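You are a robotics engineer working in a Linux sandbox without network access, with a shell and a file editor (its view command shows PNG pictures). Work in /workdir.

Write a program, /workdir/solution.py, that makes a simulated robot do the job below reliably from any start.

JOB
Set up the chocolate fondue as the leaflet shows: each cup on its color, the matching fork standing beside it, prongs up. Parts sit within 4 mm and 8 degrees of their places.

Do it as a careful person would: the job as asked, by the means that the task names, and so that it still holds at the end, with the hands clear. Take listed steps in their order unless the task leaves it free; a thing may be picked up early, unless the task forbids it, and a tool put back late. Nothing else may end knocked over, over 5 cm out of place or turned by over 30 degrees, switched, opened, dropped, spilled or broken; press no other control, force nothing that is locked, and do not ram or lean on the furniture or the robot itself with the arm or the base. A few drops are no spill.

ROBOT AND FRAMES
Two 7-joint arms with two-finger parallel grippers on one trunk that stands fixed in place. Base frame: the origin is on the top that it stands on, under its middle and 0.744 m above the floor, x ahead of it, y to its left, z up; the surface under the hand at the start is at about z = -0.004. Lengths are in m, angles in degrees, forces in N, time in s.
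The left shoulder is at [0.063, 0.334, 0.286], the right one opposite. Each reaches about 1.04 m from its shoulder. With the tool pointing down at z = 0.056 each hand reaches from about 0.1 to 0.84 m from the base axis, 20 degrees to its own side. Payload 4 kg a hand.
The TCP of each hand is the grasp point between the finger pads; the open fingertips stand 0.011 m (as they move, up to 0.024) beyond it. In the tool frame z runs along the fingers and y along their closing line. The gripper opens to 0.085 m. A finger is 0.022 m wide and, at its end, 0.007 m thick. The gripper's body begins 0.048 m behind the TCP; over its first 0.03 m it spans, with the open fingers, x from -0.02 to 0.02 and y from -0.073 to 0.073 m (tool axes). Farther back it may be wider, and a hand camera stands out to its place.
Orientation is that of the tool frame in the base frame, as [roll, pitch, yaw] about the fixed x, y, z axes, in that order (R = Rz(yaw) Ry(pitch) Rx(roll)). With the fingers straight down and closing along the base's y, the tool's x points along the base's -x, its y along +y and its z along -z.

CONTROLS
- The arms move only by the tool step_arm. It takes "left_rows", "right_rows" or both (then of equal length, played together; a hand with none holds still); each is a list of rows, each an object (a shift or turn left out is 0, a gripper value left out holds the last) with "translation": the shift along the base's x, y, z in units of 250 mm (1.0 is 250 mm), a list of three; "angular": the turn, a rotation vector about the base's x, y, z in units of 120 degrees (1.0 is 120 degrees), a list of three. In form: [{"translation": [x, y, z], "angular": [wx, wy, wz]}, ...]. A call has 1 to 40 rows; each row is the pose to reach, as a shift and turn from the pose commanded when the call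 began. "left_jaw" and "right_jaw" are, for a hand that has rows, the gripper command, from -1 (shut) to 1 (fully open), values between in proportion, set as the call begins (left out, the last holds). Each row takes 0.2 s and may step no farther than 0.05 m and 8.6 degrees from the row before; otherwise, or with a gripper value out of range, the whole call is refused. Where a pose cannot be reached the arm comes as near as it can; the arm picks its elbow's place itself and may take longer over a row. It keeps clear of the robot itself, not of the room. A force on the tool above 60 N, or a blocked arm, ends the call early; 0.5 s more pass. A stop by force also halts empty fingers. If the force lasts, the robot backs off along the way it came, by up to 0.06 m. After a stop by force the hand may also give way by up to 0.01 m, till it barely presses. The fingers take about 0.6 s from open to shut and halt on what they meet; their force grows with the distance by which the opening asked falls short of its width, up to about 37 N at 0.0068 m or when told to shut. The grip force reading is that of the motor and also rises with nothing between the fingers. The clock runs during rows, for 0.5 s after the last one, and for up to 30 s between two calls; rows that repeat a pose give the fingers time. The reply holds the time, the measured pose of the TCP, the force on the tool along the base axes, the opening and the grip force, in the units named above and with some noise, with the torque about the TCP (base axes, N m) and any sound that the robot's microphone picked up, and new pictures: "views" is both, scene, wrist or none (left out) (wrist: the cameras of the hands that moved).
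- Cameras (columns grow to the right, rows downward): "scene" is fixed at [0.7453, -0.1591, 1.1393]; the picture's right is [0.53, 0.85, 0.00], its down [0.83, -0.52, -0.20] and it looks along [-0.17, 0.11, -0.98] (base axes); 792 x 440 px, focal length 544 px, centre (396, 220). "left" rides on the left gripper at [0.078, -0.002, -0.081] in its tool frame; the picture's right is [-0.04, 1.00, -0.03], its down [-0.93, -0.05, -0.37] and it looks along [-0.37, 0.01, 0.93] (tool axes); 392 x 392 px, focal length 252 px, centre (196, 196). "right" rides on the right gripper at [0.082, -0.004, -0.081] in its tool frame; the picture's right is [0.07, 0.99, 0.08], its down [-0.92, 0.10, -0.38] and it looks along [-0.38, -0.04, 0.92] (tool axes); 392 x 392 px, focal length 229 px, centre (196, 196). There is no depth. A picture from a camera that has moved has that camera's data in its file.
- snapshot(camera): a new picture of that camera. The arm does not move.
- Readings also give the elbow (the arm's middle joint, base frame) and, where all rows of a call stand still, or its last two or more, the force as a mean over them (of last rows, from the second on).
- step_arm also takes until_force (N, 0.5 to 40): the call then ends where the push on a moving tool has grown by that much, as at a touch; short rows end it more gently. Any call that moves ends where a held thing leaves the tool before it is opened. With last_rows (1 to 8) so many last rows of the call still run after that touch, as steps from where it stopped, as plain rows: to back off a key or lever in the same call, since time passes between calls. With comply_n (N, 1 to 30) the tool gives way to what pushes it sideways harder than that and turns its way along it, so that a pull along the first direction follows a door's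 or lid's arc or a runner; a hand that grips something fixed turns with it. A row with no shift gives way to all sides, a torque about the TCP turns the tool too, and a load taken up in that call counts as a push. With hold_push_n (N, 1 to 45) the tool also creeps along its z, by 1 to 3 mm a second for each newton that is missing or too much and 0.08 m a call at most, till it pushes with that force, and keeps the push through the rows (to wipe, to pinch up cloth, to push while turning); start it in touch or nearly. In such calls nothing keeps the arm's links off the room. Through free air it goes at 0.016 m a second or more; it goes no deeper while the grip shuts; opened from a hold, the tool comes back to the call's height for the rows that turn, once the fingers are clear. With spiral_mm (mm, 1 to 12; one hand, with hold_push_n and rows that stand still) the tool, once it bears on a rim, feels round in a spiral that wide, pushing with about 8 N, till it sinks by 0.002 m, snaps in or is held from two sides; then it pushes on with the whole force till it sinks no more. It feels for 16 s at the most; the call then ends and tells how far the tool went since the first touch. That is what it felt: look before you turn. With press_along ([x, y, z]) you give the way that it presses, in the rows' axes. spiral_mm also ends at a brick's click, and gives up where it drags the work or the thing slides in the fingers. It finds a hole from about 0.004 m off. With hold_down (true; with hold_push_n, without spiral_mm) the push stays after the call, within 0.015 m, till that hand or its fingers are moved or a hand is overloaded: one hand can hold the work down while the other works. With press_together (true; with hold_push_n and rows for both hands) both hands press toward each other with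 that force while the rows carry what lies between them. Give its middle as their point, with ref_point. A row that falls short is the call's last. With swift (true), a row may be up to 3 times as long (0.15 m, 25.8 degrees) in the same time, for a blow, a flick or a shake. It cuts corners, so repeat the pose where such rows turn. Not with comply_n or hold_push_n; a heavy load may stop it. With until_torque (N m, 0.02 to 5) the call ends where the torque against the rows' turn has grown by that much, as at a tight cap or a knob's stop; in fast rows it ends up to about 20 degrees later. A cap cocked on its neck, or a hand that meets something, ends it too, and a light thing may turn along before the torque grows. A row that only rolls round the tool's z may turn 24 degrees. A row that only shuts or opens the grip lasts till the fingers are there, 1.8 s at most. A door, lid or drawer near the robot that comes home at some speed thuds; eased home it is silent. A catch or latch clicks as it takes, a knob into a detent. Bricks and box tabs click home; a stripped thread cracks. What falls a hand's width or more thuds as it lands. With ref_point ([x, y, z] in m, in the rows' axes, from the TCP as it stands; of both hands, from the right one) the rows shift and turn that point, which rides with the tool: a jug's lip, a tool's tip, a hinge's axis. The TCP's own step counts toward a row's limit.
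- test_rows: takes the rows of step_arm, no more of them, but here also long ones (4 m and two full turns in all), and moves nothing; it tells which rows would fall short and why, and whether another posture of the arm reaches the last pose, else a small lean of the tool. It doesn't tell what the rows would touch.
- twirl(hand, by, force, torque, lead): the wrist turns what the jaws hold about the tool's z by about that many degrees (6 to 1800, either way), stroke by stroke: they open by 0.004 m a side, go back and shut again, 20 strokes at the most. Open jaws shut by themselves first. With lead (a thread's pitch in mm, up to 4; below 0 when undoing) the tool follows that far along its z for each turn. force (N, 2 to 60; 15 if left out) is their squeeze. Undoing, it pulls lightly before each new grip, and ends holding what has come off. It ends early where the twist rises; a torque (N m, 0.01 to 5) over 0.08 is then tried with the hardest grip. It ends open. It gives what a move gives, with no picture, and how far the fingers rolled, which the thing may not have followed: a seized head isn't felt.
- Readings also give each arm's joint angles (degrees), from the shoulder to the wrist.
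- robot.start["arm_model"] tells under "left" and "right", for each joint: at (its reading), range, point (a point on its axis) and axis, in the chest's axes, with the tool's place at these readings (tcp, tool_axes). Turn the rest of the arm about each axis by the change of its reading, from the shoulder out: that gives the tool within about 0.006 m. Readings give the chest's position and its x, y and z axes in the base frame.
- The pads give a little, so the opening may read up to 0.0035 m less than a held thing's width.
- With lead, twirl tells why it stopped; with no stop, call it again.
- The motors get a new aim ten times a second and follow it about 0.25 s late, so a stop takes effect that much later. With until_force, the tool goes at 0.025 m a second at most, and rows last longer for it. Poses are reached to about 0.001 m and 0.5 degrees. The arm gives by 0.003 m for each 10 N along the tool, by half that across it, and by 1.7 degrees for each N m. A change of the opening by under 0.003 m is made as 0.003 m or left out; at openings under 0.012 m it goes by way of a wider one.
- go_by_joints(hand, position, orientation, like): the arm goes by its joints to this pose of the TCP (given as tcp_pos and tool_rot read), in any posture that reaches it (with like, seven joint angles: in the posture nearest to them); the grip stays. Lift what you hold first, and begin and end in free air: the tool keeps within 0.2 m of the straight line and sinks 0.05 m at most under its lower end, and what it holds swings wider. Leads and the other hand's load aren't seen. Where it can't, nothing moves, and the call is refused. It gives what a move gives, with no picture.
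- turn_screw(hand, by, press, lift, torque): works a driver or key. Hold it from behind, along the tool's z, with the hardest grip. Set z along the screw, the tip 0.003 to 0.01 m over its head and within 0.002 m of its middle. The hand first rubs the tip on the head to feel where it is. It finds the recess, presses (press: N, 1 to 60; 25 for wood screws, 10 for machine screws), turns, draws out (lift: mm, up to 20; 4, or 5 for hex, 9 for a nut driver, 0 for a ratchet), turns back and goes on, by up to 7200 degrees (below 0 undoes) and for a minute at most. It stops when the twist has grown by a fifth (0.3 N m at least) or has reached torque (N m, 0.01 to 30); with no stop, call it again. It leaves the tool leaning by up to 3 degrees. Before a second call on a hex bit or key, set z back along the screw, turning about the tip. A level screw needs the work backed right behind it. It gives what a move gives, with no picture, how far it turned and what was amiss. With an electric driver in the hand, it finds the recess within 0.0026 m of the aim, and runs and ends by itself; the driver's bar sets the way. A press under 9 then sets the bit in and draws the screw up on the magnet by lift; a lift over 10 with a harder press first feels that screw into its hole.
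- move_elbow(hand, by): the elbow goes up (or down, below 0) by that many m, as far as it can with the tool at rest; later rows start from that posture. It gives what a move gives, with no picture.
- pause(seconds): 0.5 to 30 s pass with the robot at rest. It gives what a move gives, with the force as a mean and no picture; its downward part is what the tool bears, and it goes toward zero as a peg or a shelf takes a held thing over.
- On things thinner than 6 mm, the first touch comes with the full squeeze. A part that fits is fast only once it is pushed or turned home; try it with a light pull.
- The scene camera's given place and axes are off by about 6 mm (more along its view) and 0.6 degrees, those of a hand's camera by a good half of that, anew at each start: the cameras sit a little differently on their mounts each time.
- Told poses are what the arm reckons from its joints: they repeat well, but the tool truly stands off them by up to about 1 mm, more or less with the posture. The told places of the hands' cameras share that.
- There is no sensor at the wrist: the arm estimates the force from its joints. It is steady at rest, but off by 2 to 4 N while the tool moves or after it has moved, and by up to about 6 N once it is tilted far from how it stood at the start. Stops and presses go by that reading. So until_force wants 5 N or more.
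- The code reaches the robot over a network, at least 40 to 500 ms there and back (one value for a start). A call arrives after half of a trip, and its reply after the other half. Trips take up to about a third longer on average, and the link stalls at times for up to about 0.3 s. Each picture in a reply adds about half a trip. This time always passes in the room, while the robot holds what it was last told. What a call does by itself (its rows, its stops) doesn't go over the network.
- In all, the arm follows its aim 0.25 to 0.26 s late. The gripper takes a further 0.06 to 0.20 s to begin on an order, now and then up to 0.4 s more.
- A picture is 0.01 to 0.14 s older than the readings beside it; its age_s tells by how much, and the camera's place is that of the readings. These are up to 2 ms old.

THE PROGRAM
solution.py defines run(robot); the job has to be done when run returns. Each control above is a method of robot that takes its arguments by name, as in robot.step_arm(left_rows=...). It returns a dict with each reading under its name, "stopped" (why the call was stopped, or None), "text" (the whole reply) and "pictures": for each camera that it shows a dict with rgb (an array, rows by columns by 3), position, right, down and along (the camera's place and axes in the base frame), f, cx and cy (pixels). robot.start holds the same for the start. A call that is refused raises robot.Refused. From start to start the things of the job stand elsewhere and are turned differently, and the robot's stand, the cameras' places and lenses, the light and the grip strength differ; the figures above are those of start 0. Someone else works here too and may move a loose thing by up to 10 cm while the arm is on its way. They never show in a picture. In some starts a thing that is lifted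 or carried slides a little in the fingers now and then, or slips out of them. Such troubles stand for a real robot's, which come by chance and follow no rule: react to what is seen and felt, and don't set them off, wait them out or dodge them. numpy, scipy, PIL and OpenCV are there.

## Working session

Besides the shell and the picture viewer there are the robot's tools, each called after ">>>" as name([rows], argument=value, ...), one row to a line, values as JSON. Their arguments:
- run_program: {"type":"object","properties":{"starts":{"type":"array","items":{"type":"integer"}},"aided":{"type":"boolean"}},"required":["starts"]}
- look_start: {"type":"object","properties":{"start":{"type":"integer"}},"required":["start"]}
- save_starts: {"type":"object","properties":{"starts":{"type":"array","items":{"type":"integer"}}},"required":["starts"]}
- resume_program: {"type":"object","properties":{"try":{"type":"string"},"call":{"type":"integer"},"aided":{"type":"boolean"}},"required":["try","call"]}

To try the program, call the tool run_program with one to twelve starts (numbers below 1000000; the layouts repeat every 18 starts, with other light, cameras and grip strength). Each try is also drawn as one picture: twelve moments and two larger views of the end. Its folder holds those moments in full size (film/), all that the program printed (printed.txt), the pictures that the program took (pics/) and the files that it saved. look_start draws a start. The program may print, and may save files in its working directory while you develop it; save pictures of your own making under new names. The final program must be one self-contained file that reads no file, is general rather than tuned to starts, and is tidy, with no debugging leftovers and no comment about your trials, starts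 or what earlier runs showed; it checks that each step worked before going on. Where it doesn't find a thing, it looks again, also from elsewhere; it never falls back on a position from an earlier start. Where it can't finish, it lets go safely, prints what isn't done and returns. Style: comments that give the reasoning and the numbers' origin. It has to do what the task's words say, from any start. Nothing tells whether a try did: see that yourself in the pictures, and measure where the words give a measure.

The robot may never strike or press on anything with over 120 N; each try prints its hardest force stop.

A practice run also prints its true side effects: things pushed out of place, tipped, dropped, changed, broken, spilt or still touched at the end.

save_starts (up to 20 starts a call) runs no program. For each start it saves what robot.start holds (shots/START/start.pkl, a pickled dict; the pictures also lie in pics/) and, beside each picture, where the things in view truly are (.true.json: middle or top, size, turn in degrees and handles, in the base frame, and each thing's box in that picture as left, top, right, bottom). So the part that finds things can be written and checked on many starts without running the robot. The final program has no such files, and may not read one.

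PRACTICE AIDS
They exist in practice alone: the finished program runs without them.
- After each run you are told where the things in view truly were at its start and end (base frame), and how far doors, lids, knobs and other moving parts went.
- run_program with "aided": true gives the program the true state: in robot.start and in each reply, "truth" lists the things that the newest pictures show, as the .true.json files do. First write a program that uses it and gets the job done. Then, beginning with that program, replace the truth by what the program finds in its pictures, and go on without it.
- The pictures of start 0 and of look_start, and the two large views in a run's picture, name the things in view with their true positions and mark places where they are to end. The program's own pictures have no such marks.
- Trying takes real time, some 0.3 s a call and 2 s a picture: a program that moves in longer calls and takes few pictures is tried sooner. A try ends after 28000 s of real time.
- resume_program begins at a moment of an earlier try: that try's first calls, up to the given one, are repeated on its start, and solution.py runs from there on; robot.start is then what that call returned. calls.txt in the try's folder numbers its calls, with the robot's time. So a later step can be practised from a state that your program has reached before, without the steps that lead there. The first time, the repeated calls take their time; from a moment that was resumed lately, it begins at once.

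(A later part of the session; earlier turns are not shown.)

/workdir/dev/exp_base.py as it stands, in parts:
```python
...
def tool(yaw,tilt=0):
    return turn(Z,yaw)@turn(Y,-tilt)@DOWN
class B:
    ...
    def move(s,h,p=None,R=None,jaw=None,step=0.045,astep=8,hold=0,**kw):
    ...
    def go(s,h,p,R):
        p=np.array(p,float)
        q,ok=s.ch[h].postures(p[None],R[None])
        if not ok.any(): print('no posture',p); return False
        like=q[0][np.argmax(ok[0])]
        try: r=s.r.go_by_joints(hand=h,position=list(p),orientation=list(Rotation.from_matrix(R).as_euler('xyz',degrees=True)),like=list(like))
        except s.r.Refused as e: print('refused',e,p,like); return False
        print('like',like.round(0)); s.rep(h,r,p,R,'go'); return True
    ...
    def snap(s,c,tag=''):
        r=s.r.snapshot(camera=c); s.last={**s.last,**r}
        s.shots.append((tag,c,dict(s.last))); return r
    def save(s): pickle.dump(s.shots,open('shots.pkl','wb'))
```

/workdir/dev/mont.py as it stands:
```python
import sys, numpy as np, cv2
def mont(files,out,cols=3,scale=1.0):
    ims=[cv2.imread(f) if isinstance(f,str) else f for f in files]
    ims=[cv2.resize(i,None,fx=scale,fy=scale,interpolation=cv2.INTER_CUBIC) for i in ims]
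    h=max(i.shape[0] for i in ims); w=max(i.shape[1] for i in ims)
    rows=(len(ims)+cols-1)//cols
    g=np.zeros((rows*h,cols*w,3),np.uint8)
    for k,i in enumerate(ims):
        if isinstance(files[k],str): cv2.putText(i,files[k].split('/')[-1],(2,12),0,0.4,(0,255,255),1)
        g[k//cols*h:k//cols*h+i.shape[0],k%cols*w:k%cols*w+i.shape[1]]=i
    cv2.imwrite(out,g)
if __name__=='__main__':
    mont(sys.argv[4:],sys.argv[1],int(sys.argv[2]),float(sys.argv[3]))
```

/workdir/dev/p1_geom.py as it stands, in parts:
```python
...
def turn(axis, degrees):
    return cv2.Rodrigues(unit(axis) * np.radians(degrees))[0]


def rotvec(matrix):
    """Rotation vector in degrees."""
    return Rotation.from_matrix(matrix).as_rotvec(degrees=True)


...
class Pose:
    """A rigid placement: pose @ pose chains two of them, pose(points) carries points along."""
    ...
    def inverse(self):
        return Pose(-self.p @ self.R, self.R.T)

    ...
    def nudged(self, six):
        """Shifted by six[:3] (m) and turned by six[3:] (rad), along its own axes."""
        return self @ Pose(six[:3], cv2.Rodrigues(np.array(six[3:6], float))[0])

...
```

View /tmp/m.png

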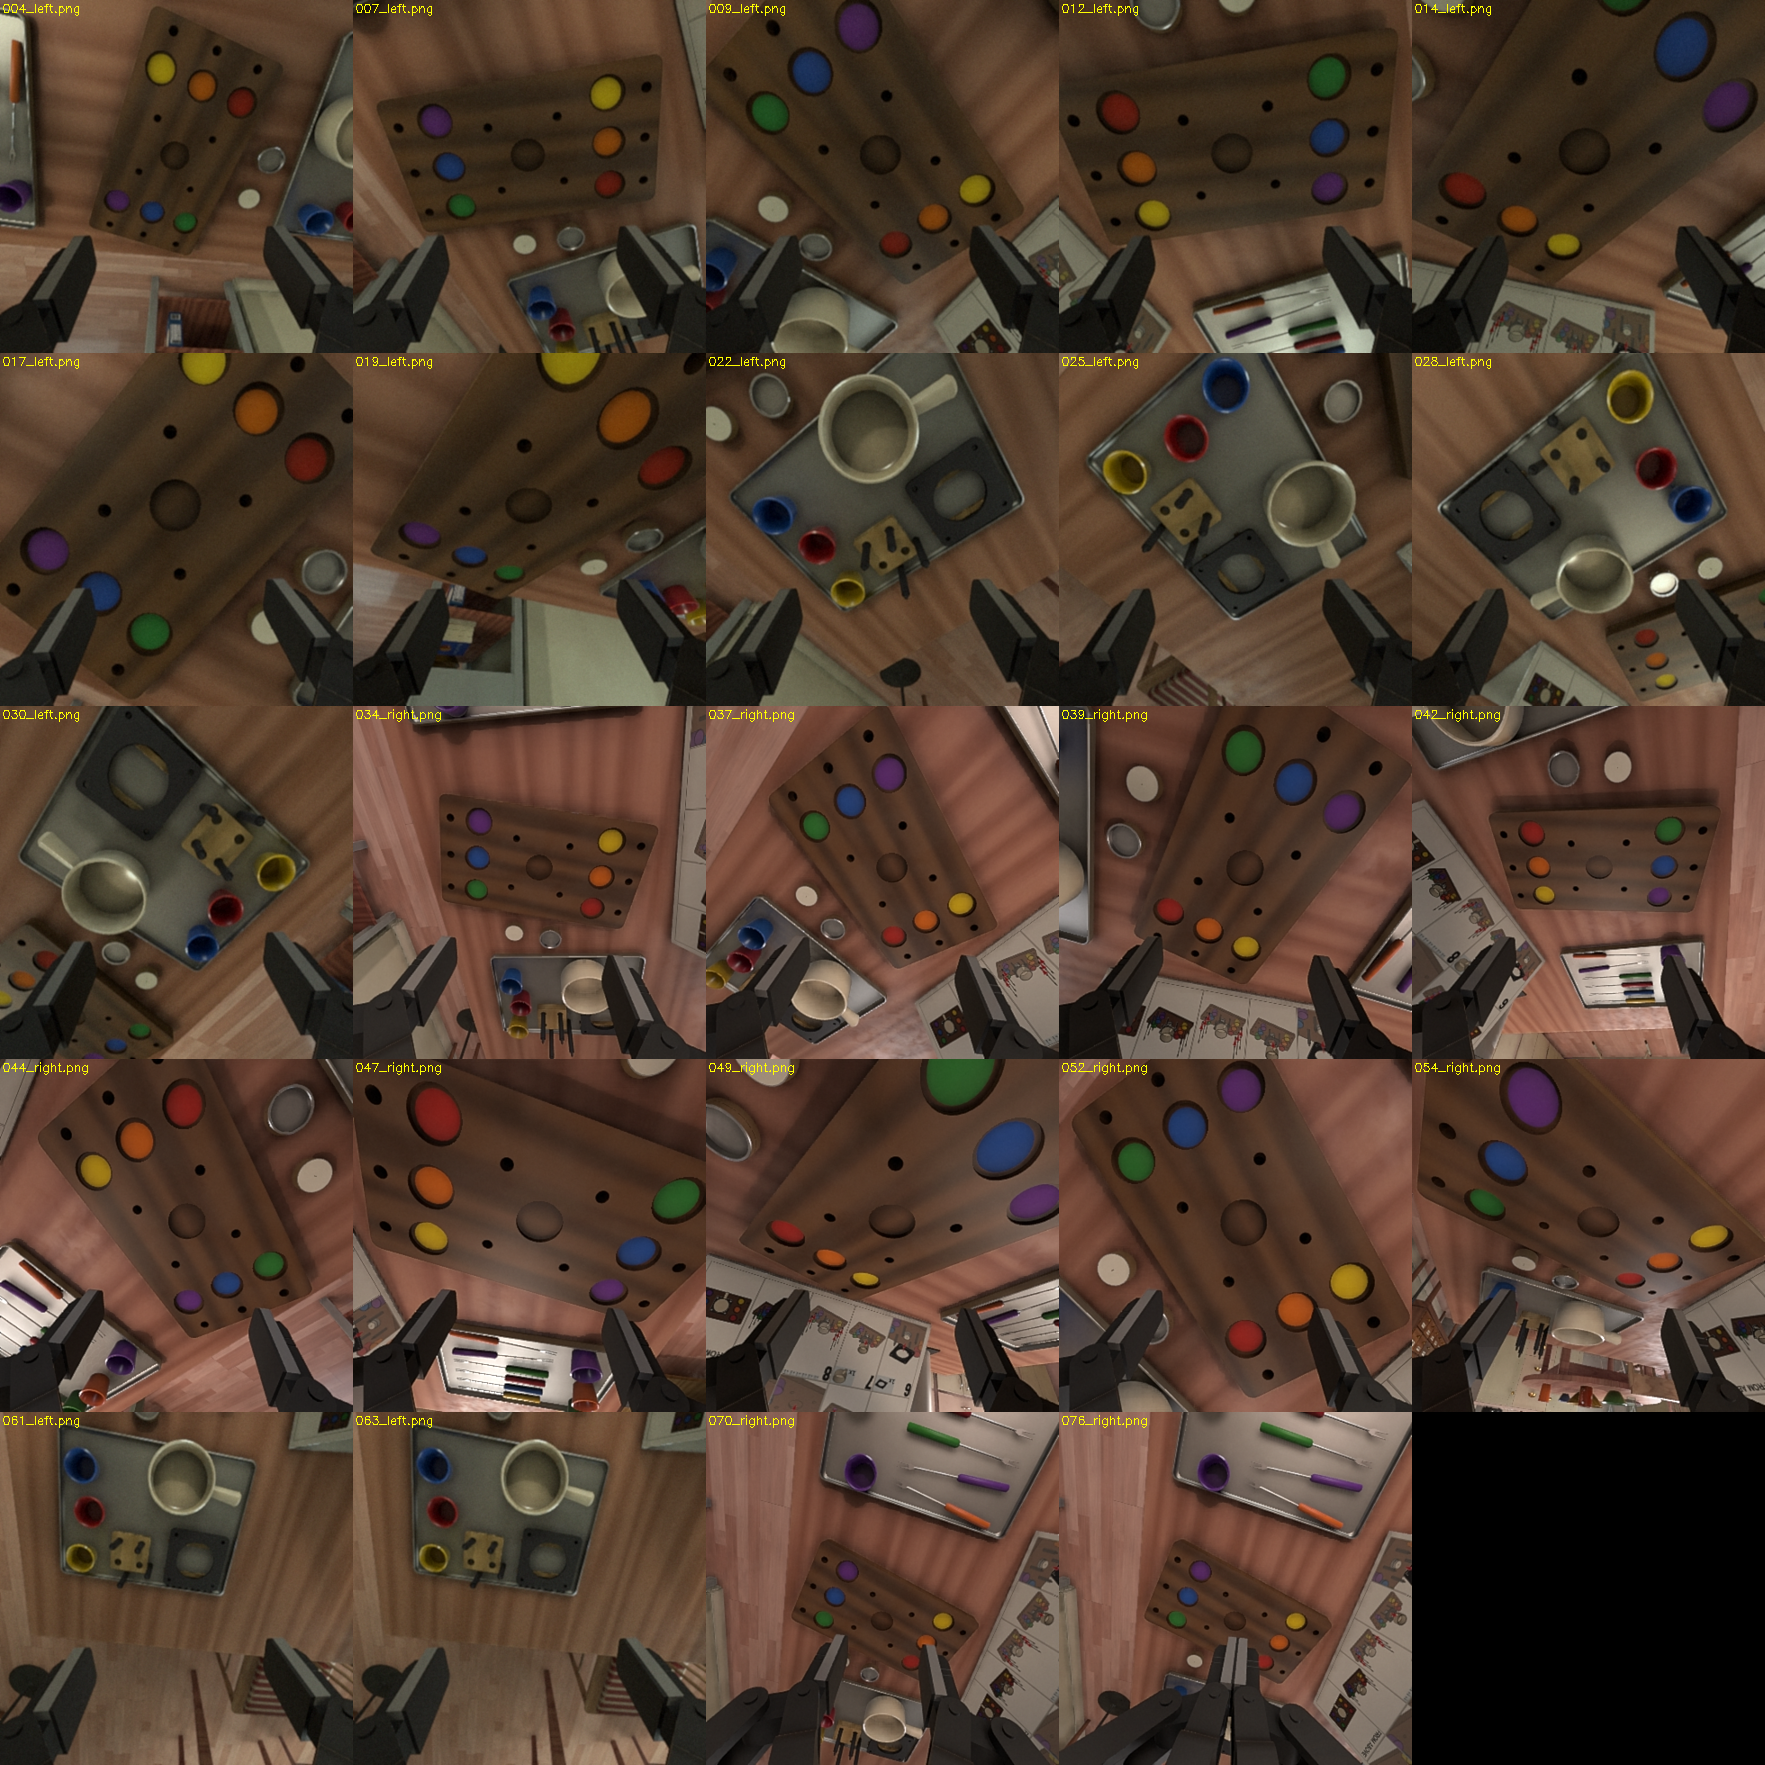

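View /workdir/runs/005_start0/film.png

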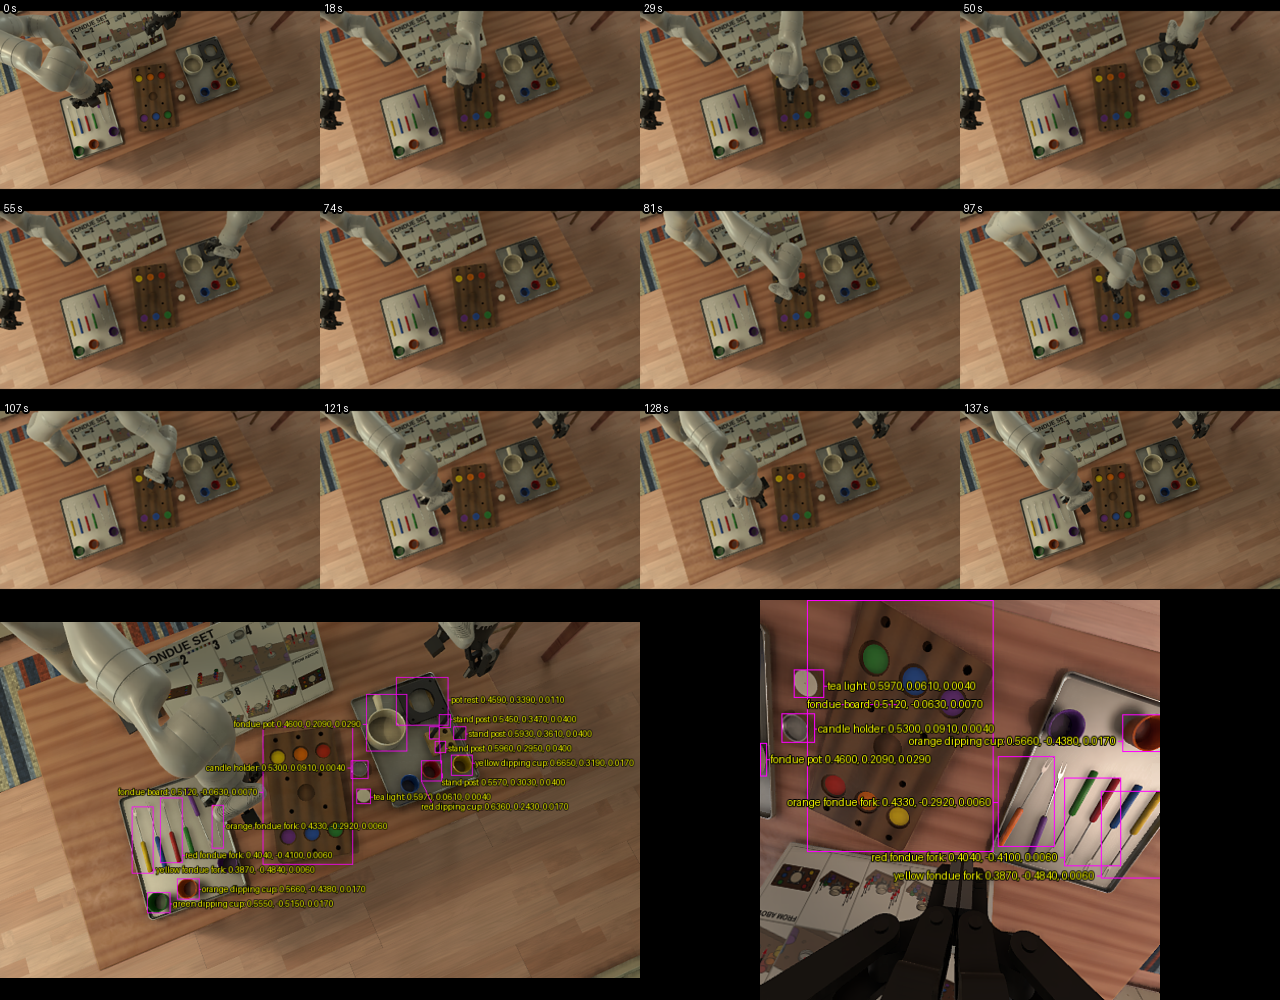

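```bash
cd /workdir; cat > dev/ba0.py <<'E'
exec(open('dev/p1_geom.py').read())
import pickle
S=pickle.load(open('runs/005_start0/shots.pkl','rb'))
def tcp(r,h): return Pose(r[h+'_tcp_pos'],Rotation.from_euler('xyz',r[h+'_tool_rot'],degrees=True).as_matrix())
def cam(p): return Pose(p['position'],np.array([p['right'],p['down'],p['along']]).T)
holes=np.array([[sx*.045,sy*.045,0] for sx in(-1,1) for sy in(-1,1)]+[[sx*.152,y,0] for sx in(-1,1) for y in(-.062,0,.062)])
B0=Pose([0.512,-0.063,0.019],turn(Z,-24))
obs=[]
for tag,h,r in S:
    if tag!='cal': continue
    p=r['pictures'][h]; C=cam(p); m=tcp(r,h).inverse()@C
    print(h,m.p.round(4),rotvec(m.R).round(2),p['age_s'],p['f'])
    g=p['rgb'].astype(np.float32).sum(2); gs=cv2.GaussianBlur(g,(0,0),1.5)
    for k,q in enumerate(C.inverse()(B0(holes))):
        uv=q[:2]/q[2]*p['f']+196; rad=.006/q[2]*p['f']; w=int(rad*2+6)
        u,v=uv.round().astype(int)
        if min(u,v)<w or max(u,v)>391-w or (v>245 and abs(u-196)>65): continue
        win=g[v-w:v+w+1,u-w:u+w+1]; ws=gs[v-w:v+w+1,u-w:u+w+1]
        bg=np.median(win); lo=ws.min()
        lab,n=ndimage.label(ws<(bg+lo)/2); m=lab==lab.flat[ws.argmin()]
        m=ndimage.binary_dilation(m,iterations=2)
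        wt=np.clip(((bg-win)/(bg-lo)-.3)/.4,0,1)*m
        cy,cx=ndimage.center_of_mass(wt)
        obs.append((h,C,p['f'],k,np.array([cx+u-w,cy+v-w]),wt.sum()))
print(len(obs))
def res(x,opt):
    out=[]
    for h,C,f,k,uv,a in obs:
        i=0 if h=='left' else 1
        P=B0(holes[k]+x[20+3*k:23+3*k])+i*x[50:53]*opt[3]
        q=C.nudged(x[10*i:10*i+6]).inverse()(P); n=q[:2]/q[2]
        out.append(n*f*(1+opt[0]*x[10*i+6])*(1+opt[1]*x[10*i+7]*(n@n))+195.5+opt[2]*x[10*i+8:10*i+10]-uv)
    return np.concatenate(out+[x*1e-3])
for opt in ((0,0,0,0),(0,0,0,1),(1,0,0,1),(1,1,0,1),(1,1,1,1)):
    s=least_squares(res,np.zeros(53),args=(opt,),loss='soft_l1',f_scale=.5)
    x=s.x; print(opt,'rms',np.sqrt(np.mean(s.fun[:-53]**2)).round(3),np.median(abs(s.fun[:-53])).round(3))
    for i in(0,1): print('  ',(x[10*i:10*i+3]*1000).round(2),np.degrees(x[10*i+3:10*i+6]).round(2),x[10*i+6:10*i+10].round(4))
    print('  ',(x[50:]*1000).round(2))
    if opt in((0,0,0,1),(1,1,0,1)): print(((holes+x[20:50].reshape(10,3))*1000).round(2))
E
python3 dev/ba0.py
```

```text
left [ 0.0773 -0.0005 -0.0823] [-18.04 -16.3   91.33] 0.128 252.0
left [ 0.0775 -0.0004 -0.082 ] [-18.13 -16.2   91.27] 0.12 252.0
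left [ 0.0772 -0.0007 -0.0818] [-18.27 -16.29  91.25] 0.132 252.0
left [ 0.0773 -0.0004 -0.0815] [-18.07 -16.52  91.21] 0.116 252.0
left [ 0.0774 -0.0005 -0.0817] [-18.11 -16.4   91.25] 0.126 252.0
left [ 0.0773 -0.0009 -0.0819] [-18.04 -16.32  91.27] 0.122 252.0
left [ 0.0773 -0.0004 -0.0816] [-18.07 -16.17  91.29] 0.115 252.0
right [ 0.0821 -0.005  -0.0819] [-14.62 -19.95  83.61] 0.098 228.9
right [ 0.0821 -0.0049 -0.0821] [-14.69 -20.11  83.62] 0.119 228.9
right [ 0.0818 -0.0051 -0.0822] [-14.64 -20.13  83.64] 0.124 228.9
right [ 0.0817 -0.0047 -0.082 ] [-14.52 -20.23  83.59] 0.125 228.9
right [ 0.0821 -0.0049 -0.0819] [-14.5  -20.08  83.56] 0.099 228.9
right [ 0.082  -0.0049 -0.0822] [-14.5  -20.2   83.51] 0.109 228.9
right [ 0.0819 -0.0052 -0.0822] [-14.61 -20.15  83.51] 0.116 228.9
right [ 0.0823 -0.0051 -0.0823] [-14.7  -20.08  83.61] 0.13 228.9
right [ 0.0819 -0.0051 -0.0822] [-14.7  -20.03  83.66] 0.126 228.9
124
(0, 0, 0, 0) rms 0.839 0.207
   [ 0.91  3.79 -0.03] [ 0.21 -0.4   0.19] [ 0. -0.  0.  0.]
   [ 5.91 -2.27 -1.22] [-0.01 -0.06 -0.02] [-0.  0.  0.  0.]
   [0. 0. 0.]
(0, 0, 0, 1) rms 0.806 0.094
   [0.26 3.64 0.97] [ 0.23 -0.24  0.22] [-0.  0.  0.  0.]
   [ 6.21 -2.12 -0.98] [ 0.03 -0.1  -0.01] [ 0.  0.  0. -0.]
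   [ 0.65 -0.58  0.71]
[[-4.4610e+01 -4.3370e+01 -2.1000e-01]
 [-4.5140e+01  4.3870e+01 -2.4000e-01]
 [ 4.2810e+01 -4.2850e+01 -2.9000e-01]
 [ 4.2340e+01  4.4440e+01 -3.7000e-01]
 [-1.5396e+02 -6.1330e+01 -2.7000e-01]
 [-1.5429e+02 -4.5000e-01 -7.0000e-02]
 [-1.5456e+02  6.0400e+01 -7.0000e-02]
 [ 1.5214e+02 -5.9470e+01 -7.6000e-01]
 [ 1.5177e+02  1.3000e+00 -4.5000e-01]
 [ 1.5124e+02  6.2100e+01  1.7000e-01]]
(1, 0, 0, 1) rms 0.805 0.097
   [0.26 3.65 0.49] [ 0.23 -0.24  0.22] [ 0.0019 -0.     -0.     -0.    ]
   [ 6.22 -2.12 -0.84] [ 0.03 -0.1  -0.01] [-0.0008 -0.      0.     -0.    ]
   [ 0.64 -0.58  0.73]
(1, 1, 0, 1) rms 0.805 0.097
   [0.26 3.68 0.34] [ 0.24 -0.24  0.22] [ 0.0024  0.0012  0.     -0.    ]
   [ 6.21 -2.12 -0.95] [ 0.03 -0.1  -0.  ] [-0.0003  0.0007  0.     -0.    ]
   [ 0.64 -0.58  0.73]
[[-4.4630e+01 -4.3380e+01 -2.4000e-01]
 [-4.5140e+01  4.3880e+01 -2.5000e-01]
 [ 4.2820e+01 -4.2860e+01 -3.1000e-01]
 [ 4.2360e+01  4.4450e+01 -3.9000e-01]
 [-1.5391e+02 -6.1300e+01 -2.7000e-01]
 [-1.5424e+02 -4.4000e-01 -7.0000e-02]
 [-1.5448e+02  6.0380e+01 -6.0000e-02]
 [ 1.5210e+02 -5.9450e+01 -7.7000e-01]
 [ 1.5175e+02  1.3000e+00 -4.7000e-01]
 [ 1.5122e+02  6.2100e+01  1.3000e-01]]
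(1, 1, 1, 1) rms 0.801 0.095
   [0.3  3.6  0.53] [ 0.08 -0.2   0.19] [ 7.400e-03 -6.000e-04  2.328e-01  7.634e-01]
   [ 6.26 -2.16 -0.56] [-0.14 -0.1  -0.04] [ 0.0042 -0.0009 -0.0398  0.8156]
   [ 0.63 -0.58  0.67]
```

```bash
cd /workdir; cat dev/p1_geom.py dev/p2_kin.py dev/exp_base.py > solution.py; cat >> solution.py <<'E'
def run(robot):
    b=B(robot)
    b.go('left',[0.5,0.12,0.38],tool(90))
    H=tool(90,90)
    b.go('right',[0.5,-0.05,0.25],tool(270,-45))
    b.go('right',[0.5,0.10,0.2],tool(270,-90))
    b.snap('left','grip_top')
    b.go('right',[0.5,0.10,0.2],tool(270,-90)@turn(Z,90))
    b.snap('left','grip_side')
    b.go('right',[0.5,0.08,0.24],tool(270,-90)@turn(Z,150))
    b.snap('left','grip_back')
    for j in (0.06,0.025):
        b.move('right',jaw=j,hold=2); b.snap('left','grip')
    b.move('right',[0.5,-0.1,0.24],jaw=0.085)
    b.go('right',[0.5,-0.04,0.2],tool(270,-100))
    def show(name,p,yaw,op):
        p=np.array(p)
        b.go('left',p+[0,0,0.15],tool(yaw))
        b.move('left',p+[0,0,0.07],jaw=op); b.snap('left',name+'_hover')
        b.move('left',p,step=0.01,until_force=6)
        r=b.move('left',jaw=0.0); b.snap('left',name+'_shut')
        b.move('left',p+[0,0,0.15],step=0.02)
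        b.go('left',[0.5,0.09,0.30],tool(yaw)); b.snap('left',name+'_held'); r=b.snap('right',name+'_side')
        print([t for t in r['truth'] if t['centre'][2]>0.1])
        b.go('left',p+[0,0,0.15],tool(yaw))
        b.move('left',p+[0,0,0.03])
        r=b.move('left',p-[0,0,0.003],step=0.002,until_force=5); print(r['text'][:300])
        b.move('left',jaw=op)
        b.move('left',p+[0,0,0.15])
    show('cup',[0.636,0.243,0.035],100,0.065)
    show('holder',[0.53,0.091,0.022],70,0.06)
    show('tea',[0.597,0.061,0.024],70,0.055)
    show('post',[0.596,0.295,0.078],40,0.025)
    show('pot',[0.46-0.052*np.cos(np.radians(19)),0.209+0.052*np.sin(np.radians(19)),0.05],161,0.045)
    show('rest',[0.459-0.044*np.cos(np.radians(12)),0.339+0.044*np.sin(np.radians(12)),0.028],258,0.035)
    b.save()
E
```

```text
(no output)
```

>>> run_program(starts=[0], aided=true)

```text
start 0: the program ran to its end; ended at 190 s after 103 calls; force stops 0; side effects: none; picture: runs/006_start0/film.png
truly, at the start (base frame, m): fondue board middle [0.512, -0.063, 0.007], turned -24.0 degrees; candle holder middle [0.53, 0.091, 0.004], turned 85.0 degrees; tea light middle [0.597, 0.061, 0.004], turned 54.0 degrees; stand post middle [0.596, 0.295, 0.04], turned 171.0 degrees; stand post middle [0.557, 0.303, 0.04], turned 159.0 degrees; stand post middle [0.593, 0.361, 0.04], turned -64.0 degrees; stand post middle [0.545, 0.347, 0.04], turned -121.0 degrees; pot rest middle [0.459, 0.339, 0.011], turned -102.0 degrees; fondue pot middle [0.46, 0.209, 0.029], turned -109.0 degrees; red dipping cup middle [0.636, 0.243, 0.017], turned 45.0 degrees; red fondue fork middle [0.404, -0.41, 0.006], turned -103.0 degrees; orange dipping cup middle [0.566, -0.438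, 0.017], turned -83.0 degrees; orange fondue fork middle [0.433, -0.292, 0.006], turned 71.0 degrees; yellow dipping cup middle [0.665, 0.319, 0.017], turned 39.0 degrees; yellow fondue fork middle [0.387, -0.484, 0.006], turned -103.0 degrees; green dipping cup middle [0.555, -0.515, 0.017], turned 15.0 degrees
truly, at the end (base frame, m): fondue board middle [0.512, -0.063, 0.007], turned -24.0 degrees; candle holder middle [0.531, 0.091, 0.004], turned 84.0 degrees; tea light middle [0.597, 0.061, 0.004], turned 55.0 degrees; stand post middle [0.597, 0.294, 0.04], turned 171.0 degrees; stand post middle [0.557, 0.303, 0.04], turned 159.0 degrees; stand post middle [0.593, 0.361, 0.04], turned -64.0 degrees; stand post middle [0.546, 0.346, 0.04], turned -121.0 degrees; pot rest middle [0.461, 0.339, 0.011], turned -102.0 degrees; fondue pot middle [0.446, 0.213, 0.029], turned -109.0 degrees; red dipping cup middle [0.636, 0.243, 0.017], turned 45.0 degrees; red fondue fork middle [0.404, -0.41, 0.006], turned -103.0 degrees; orange dipping cup middle [0.566, -0.438, 0.017], turned -83.0 degrees; orange fondue fork middle [0.433, -0.292, 0.006], turned 71.0 degrees; yellow dipping cup middle [0.666, 0.319, 0.017], turned 39.0 degrees; yellow fondue fork middle [0.387, -0.484, 0.006], turned -103.0 degrees; green dipping cup middle [0.555, -0.515, 0.017], turned 15.0 degrees
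0.0455 0.0 [-2.0, 15.9, 1.6, 114.2, -0.8, 49.9, -74.0] 167.0 {}
left move [0.416  0.3481 0.098 ] err [-0.1 -0.2 -0.3] [ 0.04  0.2  -0.  ] None [-1.3, 0.0, -0.9] 0.0356 0.1 [-3.2, 25.2, 0.0, 120.4, -0.3, 34.5, -74.5] 168.0 {}
left move [0.416  0.3481 0.028 ] err [ 0.5 -0.1 -0.2] [-0.02 -0.1   0.  ] None [0.3, 0.0, 0.5] 0.0356 0.1 [-3.0, 35.1, 0.3, 123.5, -0.9, 21.4, -73.8] 171.7 {}
left move [0.4165 0.348  0.0278] err [0.1 0.  0.1] [ 0.1  -0.02 -0.  ] None [0.1, 0.4, 0.4] 0.0195 36.9 [-2.9, 35.1, 0.4, 123.4, -0.9, 21.5, -73.9] 173.0 {}
left move [0.416  0.3481 0.178 ] err [-0.2  0.6  0.9] [ 0.02  0.1  -0.1 ] None [0.7, 0.2, -2.5] 0.0195 36.6 [-1.9, 16.0, 1.7, 114.0, -0.8, 50.1, -73.8] 175.4 {}
like [  29.   27.    0.   72.    0.   81. -107.]
left go [0.5  0.09 0.3 ] err [-0.5 -0.1 -0.7] [-0.08  0.12 -0.1 ] None [-0.5, 0.7, -0.5] 0.0195 36.8 [28.5, 27.0, 0.1, 72.4, -0.2, 80.6, -106.3] 178.1 {}
[{'name': 'pot rest', 'centre': [0.544, 0.081, 0.283], 'size': [0.11, 0.11, 0.008], 'yaw': -102.0, 'tilt': 0, 'foot_top_z': [0.279, 0.287]}]
like [ -3.  16.   0. 114.   0.  50. -75.]
left go [0.416  0.3481 0.178 ] err [-0.2  0.5  0.6] [-0.2   0.04  0.  ] None [1.7, -0.6, -2.0] 0.0195 36.3 [-2.5, 15.9, 1.0, 114.1, -0.5, 50.0, -74.2] 181.2 {}
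left move [0.416  0.3481 0.058 ] err [ 0.1 -0.9 -1. ] [ 0.12  0.08 -0.1 ] None [1.4, -0.7, -0.8] 0.0195 36.8 [-2.1, 30.8, 1.3, 122.4, -1.7, 26.9, -73.2] 182.7 {}
left move [0.416  0.3481 0.025 ] err [0.1 0.2 2.7] [-0.02 -0.1   0.1 ] stopped in row 17 (left hand): the force on the tool changed by as much as was asked; the commanded pose now lies on the row's line, as far along as the tool got [0.4, 0.2, 0.6] 0.0192 36.9 [-3.1, 35.1, 0.3, 123.5, -0.7, 21.4, -74.0] 187.0 {'stopped in row 17 (left hand)': "the force on the tool changed by as much as was asked; the commanded pose now lies on the row's line, as far along as the tool got"}
clock: 187.0
left_tcp_pos: [0.4161, 0.3483, 0.0277]
left_tool_rot: [180.0, 0.1, 78.0]
left_contact_force: [0.4, 0.2, 0.6]
left_moment: [-0.03, -0.05, 0.14]
left_opening: 0.0192
left_grip_force: 36.9
left_joint angles: [-3.1, 35.1, 0.3, 123.5, -0.7, 21.4, -74.0]
left_elbow: [0.301, 0.3479, 0.63]
righ
left move [0.4161 0.3483 0.0277] err [0. 0. 0.] [-0.   0.  -0.1] None [0.2, 0.5, 0.3] 0.0348 0.1 [-3.1, 35.1, 0.3, 123.5, -0.7, 21.4, -74.0] 188.1 {}
left move [0.416  0.3481 0.178 ] err [-0.3  0.8  0.5] [-0.02 -0.1   0.1 ] None [1.1, -0.3, 0.3] 0.0348 0.1 [-2.1, 15.9, 1.6, 114.2, -0.7, 49.8, -73.9] 189.7 {}
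```

```bash
cd /workdir; grep -v -E '^(like|left_|clock|righ$)' runs/006_start0/printed.txt | sed -E 's/\[[-0-9., ]{35,}\]//; s/the force on the tool.*got//' | cut -c1-170 | head -72; P=runs/006_start0/pics; F=($(ls $P/*.png)); python3 dev/mont.py /tmp/m.png 3 1.5 ${F[@]:3:5};  python3 dev/mont.py /tmp/m2.png 4 1.2 ${F[@]:8:12}; python3 dev/mont.py /tmp/m3.png 4 1.2 ${F[@]:20:12}
```

```text
left go [0.5  0.12 0.38] err [-0.1 -0.2  0. ] [ 0.1  0.1 -0.2] None [0.7, -1.4, -1.2] 0.0853 0.0  4.6 {}
right go [ 0.5  -0.05  0.25] err [ 0.4 -0.1  0.3] [ 0.   -0.14  0.06] None [-1.2, -1.8, 1.4] 0.0853 0.0  9.6 {}
no posture [0.5 0.1 0.2]
right go [0.5 0.1 0.2] err [ 0.   0.2 -0.3] [-0.1 -0.   0.1] None [-0.1, -3.0, 1.7] 0.0853 0.1  13.2 {}
right go [0.5  0.08 0.24] err [-0.6  0.  -0.1] [ 0.05  0.1  -0.19] None [-0.4, -3.2, 0.6] 0.0853 0.0  17.5 {}
right move [0.4994 0.08   0.2399] err [0.1 0.  0. ] [-0.  -0.1  0. ] None [-0.4, -3.2, 0.5] 0.0601 0.0  19.4 {}
right move [0.4995 0.08   0.2399] err [0. 0. 0.] [0. 0. 0.] None [-0.4, -3.3, 0.6] 0.0252 0.1  21.3 {}
right move [ 0.5  -0.1   0.24] err [ 0.3 -0.3  0.3] [-0.1   0.    0.17] None [0.1, -2.3, 1.0] 0.0853 0.1  23.3 {}
right go [ 0.5  -0.04  0.2 ] err [ 0.3 -0.1 -0.1] [-0.1   0.03  0.2 ] None [0.0, -4.0, 1.4] 0.0853 0.2  32.1 {}
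left go [0.636 0.243 0.185] err [-0.2  0.4 -0.2] [-0.2  -0.03 -0.2 ] None [1.6, 1.0, 0.6] 0.0853 0.0  34.2 {}
left move [0.636 0.243 0.105] err [-0.2 -0.3  0.1] [0. 0. 0.] None [1.3, -0.3, 0.1] 0.0653 0.0  35.4 {}
left move [0.636 0.243 0.035] err [ 0.2 -0.1  0. ] [-0.02  0.1  -0.  ] None [1.2, -0.7, 0.9] 0.0653 0.2  39.1 {}
left move [0.6362 0.2429 0.035 ] err [0.1 0.1 0.4] [ 0.02 -0.1   0.  ] None [1.2, -0.6, 0.9] 0.0489 36.7  40.9 {}
left move [0.636 0.243 0.185] err [-0.2 -0.3 -0.3] [-0.02  0.1  -0.  ] None [-0.4, -0.7, 0.5] 0.0489 36.6  43.4 {}
left go [0.5  0.09 0.3 ] err [-0.3 -0.1 -0.3] [-0.2  -0.03 -0.2 ] None [1.0, -0.2, -1.5] 0.0489 36.8  45.2 {}
[{'name': 'red dipping cup', 'centre': [0.5, 0.09, 0.281], 'size': [0.049, 0.047, 0.035], 'yaw': 45.0, 'tilt': 0, 'foot_top_z': [0.264, 0.299]}]
left go [0.636 0.243 0.185] err [-0.5 -0.9  0.8] [-0.2  -0.03 -0.2 ] None [0.5, -1.0, 0.0] 0.0489 37.0  48.3 {}
left move [0.636 0.243 0.065] err [ 1.4  0.5 -0.1] [0. 0. 0.] None [1.0, -0.4, 0.7] 0.0489 37.0  50.4 {}
left move [0.636 0.243 0.032] err [-0.4  0.4  3.3] [0. 0. 0.] stopped in row 17 (left hand): "}
right_
left move [0.6356 0.2434 0.0353] err [0. 0. 0.] [-0.02  0.1  -0.  ] None [0.6, -0.9, 0.5] 0.0655 0.2  55.9 {}
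left move [0.636 0.243 0.185] err [-0.1  0.  -1.8] [0. 0. 0.] None [1.0, 0.1, 0.3] 0.0653 0.1  58.1 {}
left go [0.53  0.091 0.172] err [ 0.1 -0.3 -0.3] [ 0.12 -0.26 -0.  ] None [0.7, -0.4, 0.0] 0.0655 0.1  60.0 {}
left move [0.53  0.091 0.092] err [-0.5  0.1  0.4] [-0.   0.   0.1] None [-0.4, 0.7, 0.1] 0.0603 0.0  61.8 {}
left move [0.53  0.091 0.022] err [ 0.6  0.2 -0.3] [0.03 0.09 0.  ] None [0.4, 0.1, 0.0] 0.0603 0.0  65.5 {}
left move [0.5306 0.0912 0.0217] err [ 0.2 -0.1  0.4] [-0.03 -0.09 -0.  ] None [0.5, -0.2, 0.1] 0.0432 36.6  67.2 {}
left move [0.53  0.091 0.172] err [-0.5  0.2  0.2] [-0.09  0.03  0.  ] None [1.3, -0.2, 0.4] 0.0432 36.9  69.7 {}
left go [0.5  0.09 0.3 ] err [0.  0.1 0.7] [ 0.03 -0.22  0.1 ] None [0.1, 0.0, -1.6] 0.0432 36.2  71.6 {}
[{'name': 'candle holder', 'centre': [0.5, 0.09, 0.282], 'size': [0.044, 0.044, 0.016], 'yaw': 84.0, 'tilt': 0, 'foot_top_z': [0.274, 0.29]}]
left go [0.53  0.091 0.172] err [ 0.8  0.  -1.1] [ 0.06 -0.13 -0.  ] None [0.0, 0.2, 0.0] 0.0432 36.7  73.8 {}
left move [0.53  0.091 0.052] err [-0.8 -0.2  0.6] [0. 0. 0.] None [1.3, -1.7, 0.1] 0.0432 37.0  75.2 {}
left move [0.53  0.091 0.019] err [0.1 0.3 3.1] [0. 0. 0.] stopped in row 17 (left hand): "}
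rig
left move [0.5301 0.0913 0.0221] err [ 0.   0.1 -0.1] [0. 0. 0.] None [0.3, 0.4, 0.5] 0.0601 0.0  80.5 {}
left move [0.53  0.091 0.172] err [ 0.3 -0.5 -0.3] [0. 0. 0.] None [1.5, 0.6, 0.7] 0.0601 0.0  82.8 {}
left go [0.597 0.061 0.174] err [ 0.1 -0.1  0.4] [ 0.06 -0.13 -0.  ] None [0.3, 0.5, 0.1] 0.0601 0.0  85.2 {}
left move [0.597 0.061 0.094] err [-0.2 -0.2  0.4] [-0.03 -0.09 -0.  ] None [1.1, -0.8, 0.8] 0.0551 0.0  86.3 {}
left move [0.597 0.061 0.024] err [-0.2  0.  -1. ] [0.03 0.09 0.  ] None [1.6, -0.7, -0.3] 0.0551 0.1  90.0 {}
left move [0.5968 0.061  0.023 ] err [ 0.2 -0.1  0.7] [0. 0. 0.] None [1.5, -0.5, 0.0] 0.0335 32.7  91.7 {}
left move [0.597 0.061 0.174] err [-0.4  0.8 -0.1] [0. 0. 0.] None [1.3, -0.7, -1.6] 0.0335 32.6  94.2 {}
left go [0.5  0.09 0.3 ] err [-0.1  0.4  0.2] [ 0.06 -0.13 -0.  ] None [1.6, 0.1, -0.3] 0.0335 32.9  96.0 {}
[{'name': 'tea light', 'centre': [0.5, 0.09, 0.28], 'size': [0.036, 0.036, 0.015], 'yaw': 54.0, 'tilt': 0, 'foot_top_z': [0.272, 0.287]}]
left go [0.597 0.061 0.174] err [-0.1  0.6  0. ] [ 0.03 -0.22 -0.  ] None [0.6, 0.1, -1.5] 0.0335 32.8  98.3 {}
left move [0.597 0.061 0.054] err [ 0.4 -0.9  0.1] [0. 0. 0.] None [0.3, -0.8, 0.4] 0.0335 33.2  99.5 {}
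left move [0.597 0.061 0.021] err [-0.7  0.1  2.7] [0.03 0.09 0.  ] None [-0.1, -0.9, 3.8] 0.0335 32.4  103.6 {}

left move [0.5963 0.0611 0.0237] err [-0.1  0.  -0.2] [0. 0. 0.] None [0.7, -1.3, 0.2] 0.0551 0.0  105.1 {}
left move [0.597 0.061 0.174] err [ 0.3  0.7 -3.6] [0. 0. 0.] None [0.6, -0.1, -0.4] 0.0551 0.0  107.3 {}
left go [0.596 0.295 0.228] err [-0.1  0.4 -0.6] [-0.08 -0.06 -0.1 ] None [0.0, -1.5, 0.0] 0.0551 0.0  110.9 {}
left move [0.596 0.295 0.148] err [ 0.1 -0.8 -0.2] [ 0.  -0.   0.1] None [0.3, -0.5, 0.3] 0.0252 0.0  112.0 {}
left move [0.596 0.295 0.078] err [0.  0.4 0.8] [-0.   0.  -0.1] None [-0.1, 0.3, -0.7] 0.0252 0.0  116.4 {}
left move [0.596  0.2954 0.0788] err [0.1 0.  0.1] [0. 0. 0.] None [0.0, 0.3, -0.7] 0.0112 36.8  117.6 {}
left move [0.596 0.295 0.228] err [-0.1  0.7 -0.3] [0. 0. 0.] None [0.7, -0.3, -1.6] 0.0112 37.0  120.1 {}
left go [0.5  0.09 0.3 ] err [-0.1 -0.2 -0.1] [-0.08 -0.06 -0.1 ] None [1.6, 0.4, 0.9] 0.0112 37.1  122.4 {}
[{'name': 'stand post', 'centre': [0.5, 0.089, 0.261], 'size': [0.011, 0.011, 0.08], 'yaw': 171.0, 'tilt': 0, 'foot_top_z': [0.221, 0.301]}]
left go [0.596 0.295 0.228] err [-0.1  0.1 -0.5] [-0.08 -0.06 -0.1 ] None [0.7, -0.5, 0.8] 0.0112 36.7  125.0 {}
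left move [0.596 0.295 0.108] err [ 0.1 -0.2  0.3] [-0.08 -0.06  0.  ] None [-0.3, -0.1, 1.0] 0.0112 37.1  126.3 {}
left move [0.596 0.295 0.075] err [1.  0.1 3.8] [0. 0. 0.] None [-0.1, -0.7, 4.8] 0.0112 36.9  130.3 {}

left move [0.597  0.2951 0.0788] err [-0.2  0.  -0.1] [ 0.08  0.06 -0.  ] None [0.2, -0.6, -0.7] 0.0247 0.1  131.8 {}
left move [0.596 0.295 0.228] err [-1.1 -0.3 -3.1] [0. 0. 0.] None [-0.2, -0.8, -0.5] 0.0247 0.1  133.3 {}
left go [0.4108 0.2259 0.2   ] err [0.2 0.3 0.5] [-0.06  0.13 -0.2 ] None [0.8, -0.5, -1.3] 0.0247 0.0  140.8 {}
left move [0.4108 0.2259 0.12  ] err [-0.3 -0.2 -1.1] [0.03 0.09 0.  ] None [0.8, -0.6, -1.4] 0.0447 0.1  141.8 {}
left move [0.4108 0.2259 0.05  ] err [ 0.1 -0.2  0.6] [-0.03 -0.09 -0.  ] None [0.1, 0.2, 0.5] 0.0447 0.0  145.5 {}
left move [0.4109 0.2257 0.0506] err [ 0.   0.  -0.1] [0. 0. 0.] None [0.3, 0.0, 0.8] 0.0216 36.5  146.8 {}
left move [0.4108 0.2259 0.2   ] err [-0.5 -0.   0.5] [0. 0. 0.] None [0.4, 0.4, -2.7] 0.0216 36.4  149.2 {}
left go [0.5  0.09 0.3 ] err [ 0.5  0.  -0.5] [-0.03  0.22 -0.2 ] None [-0.4, 0.7, -2.3] 0.0216 37.2  151.8 {}
[{'name': 'fondue pot', 'centre': [0.509, 0.087, 0.228], 'size': [0.101, 0.148, 0.059], 'yaw': -110.0, 'tilt': 62, 'foot_top_z': [0.148, 0.308]}]
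left go [0.4108 0.2259 0.2   ] err [0.3 0.2 0.2] [-0.06  0.13 -0.2 ] None [0.8, -1.3, -1.7] 0.0216 36.7  154.7 {}
left move [0.4108 0.2259 0.08  ] err [-0.3 -0.  -0.1] [-0.   -0.32  0.1 ] None [0.4, 1.6, 0.2] 0.0195 36.5  156.0 {}
left move [0.4108 0.2259 0.047 ] err [-0.7 -0.1  9.9] [ 0.04  0.41 -0.1 ] stopped in row 14 (left hand): "}
rig
```

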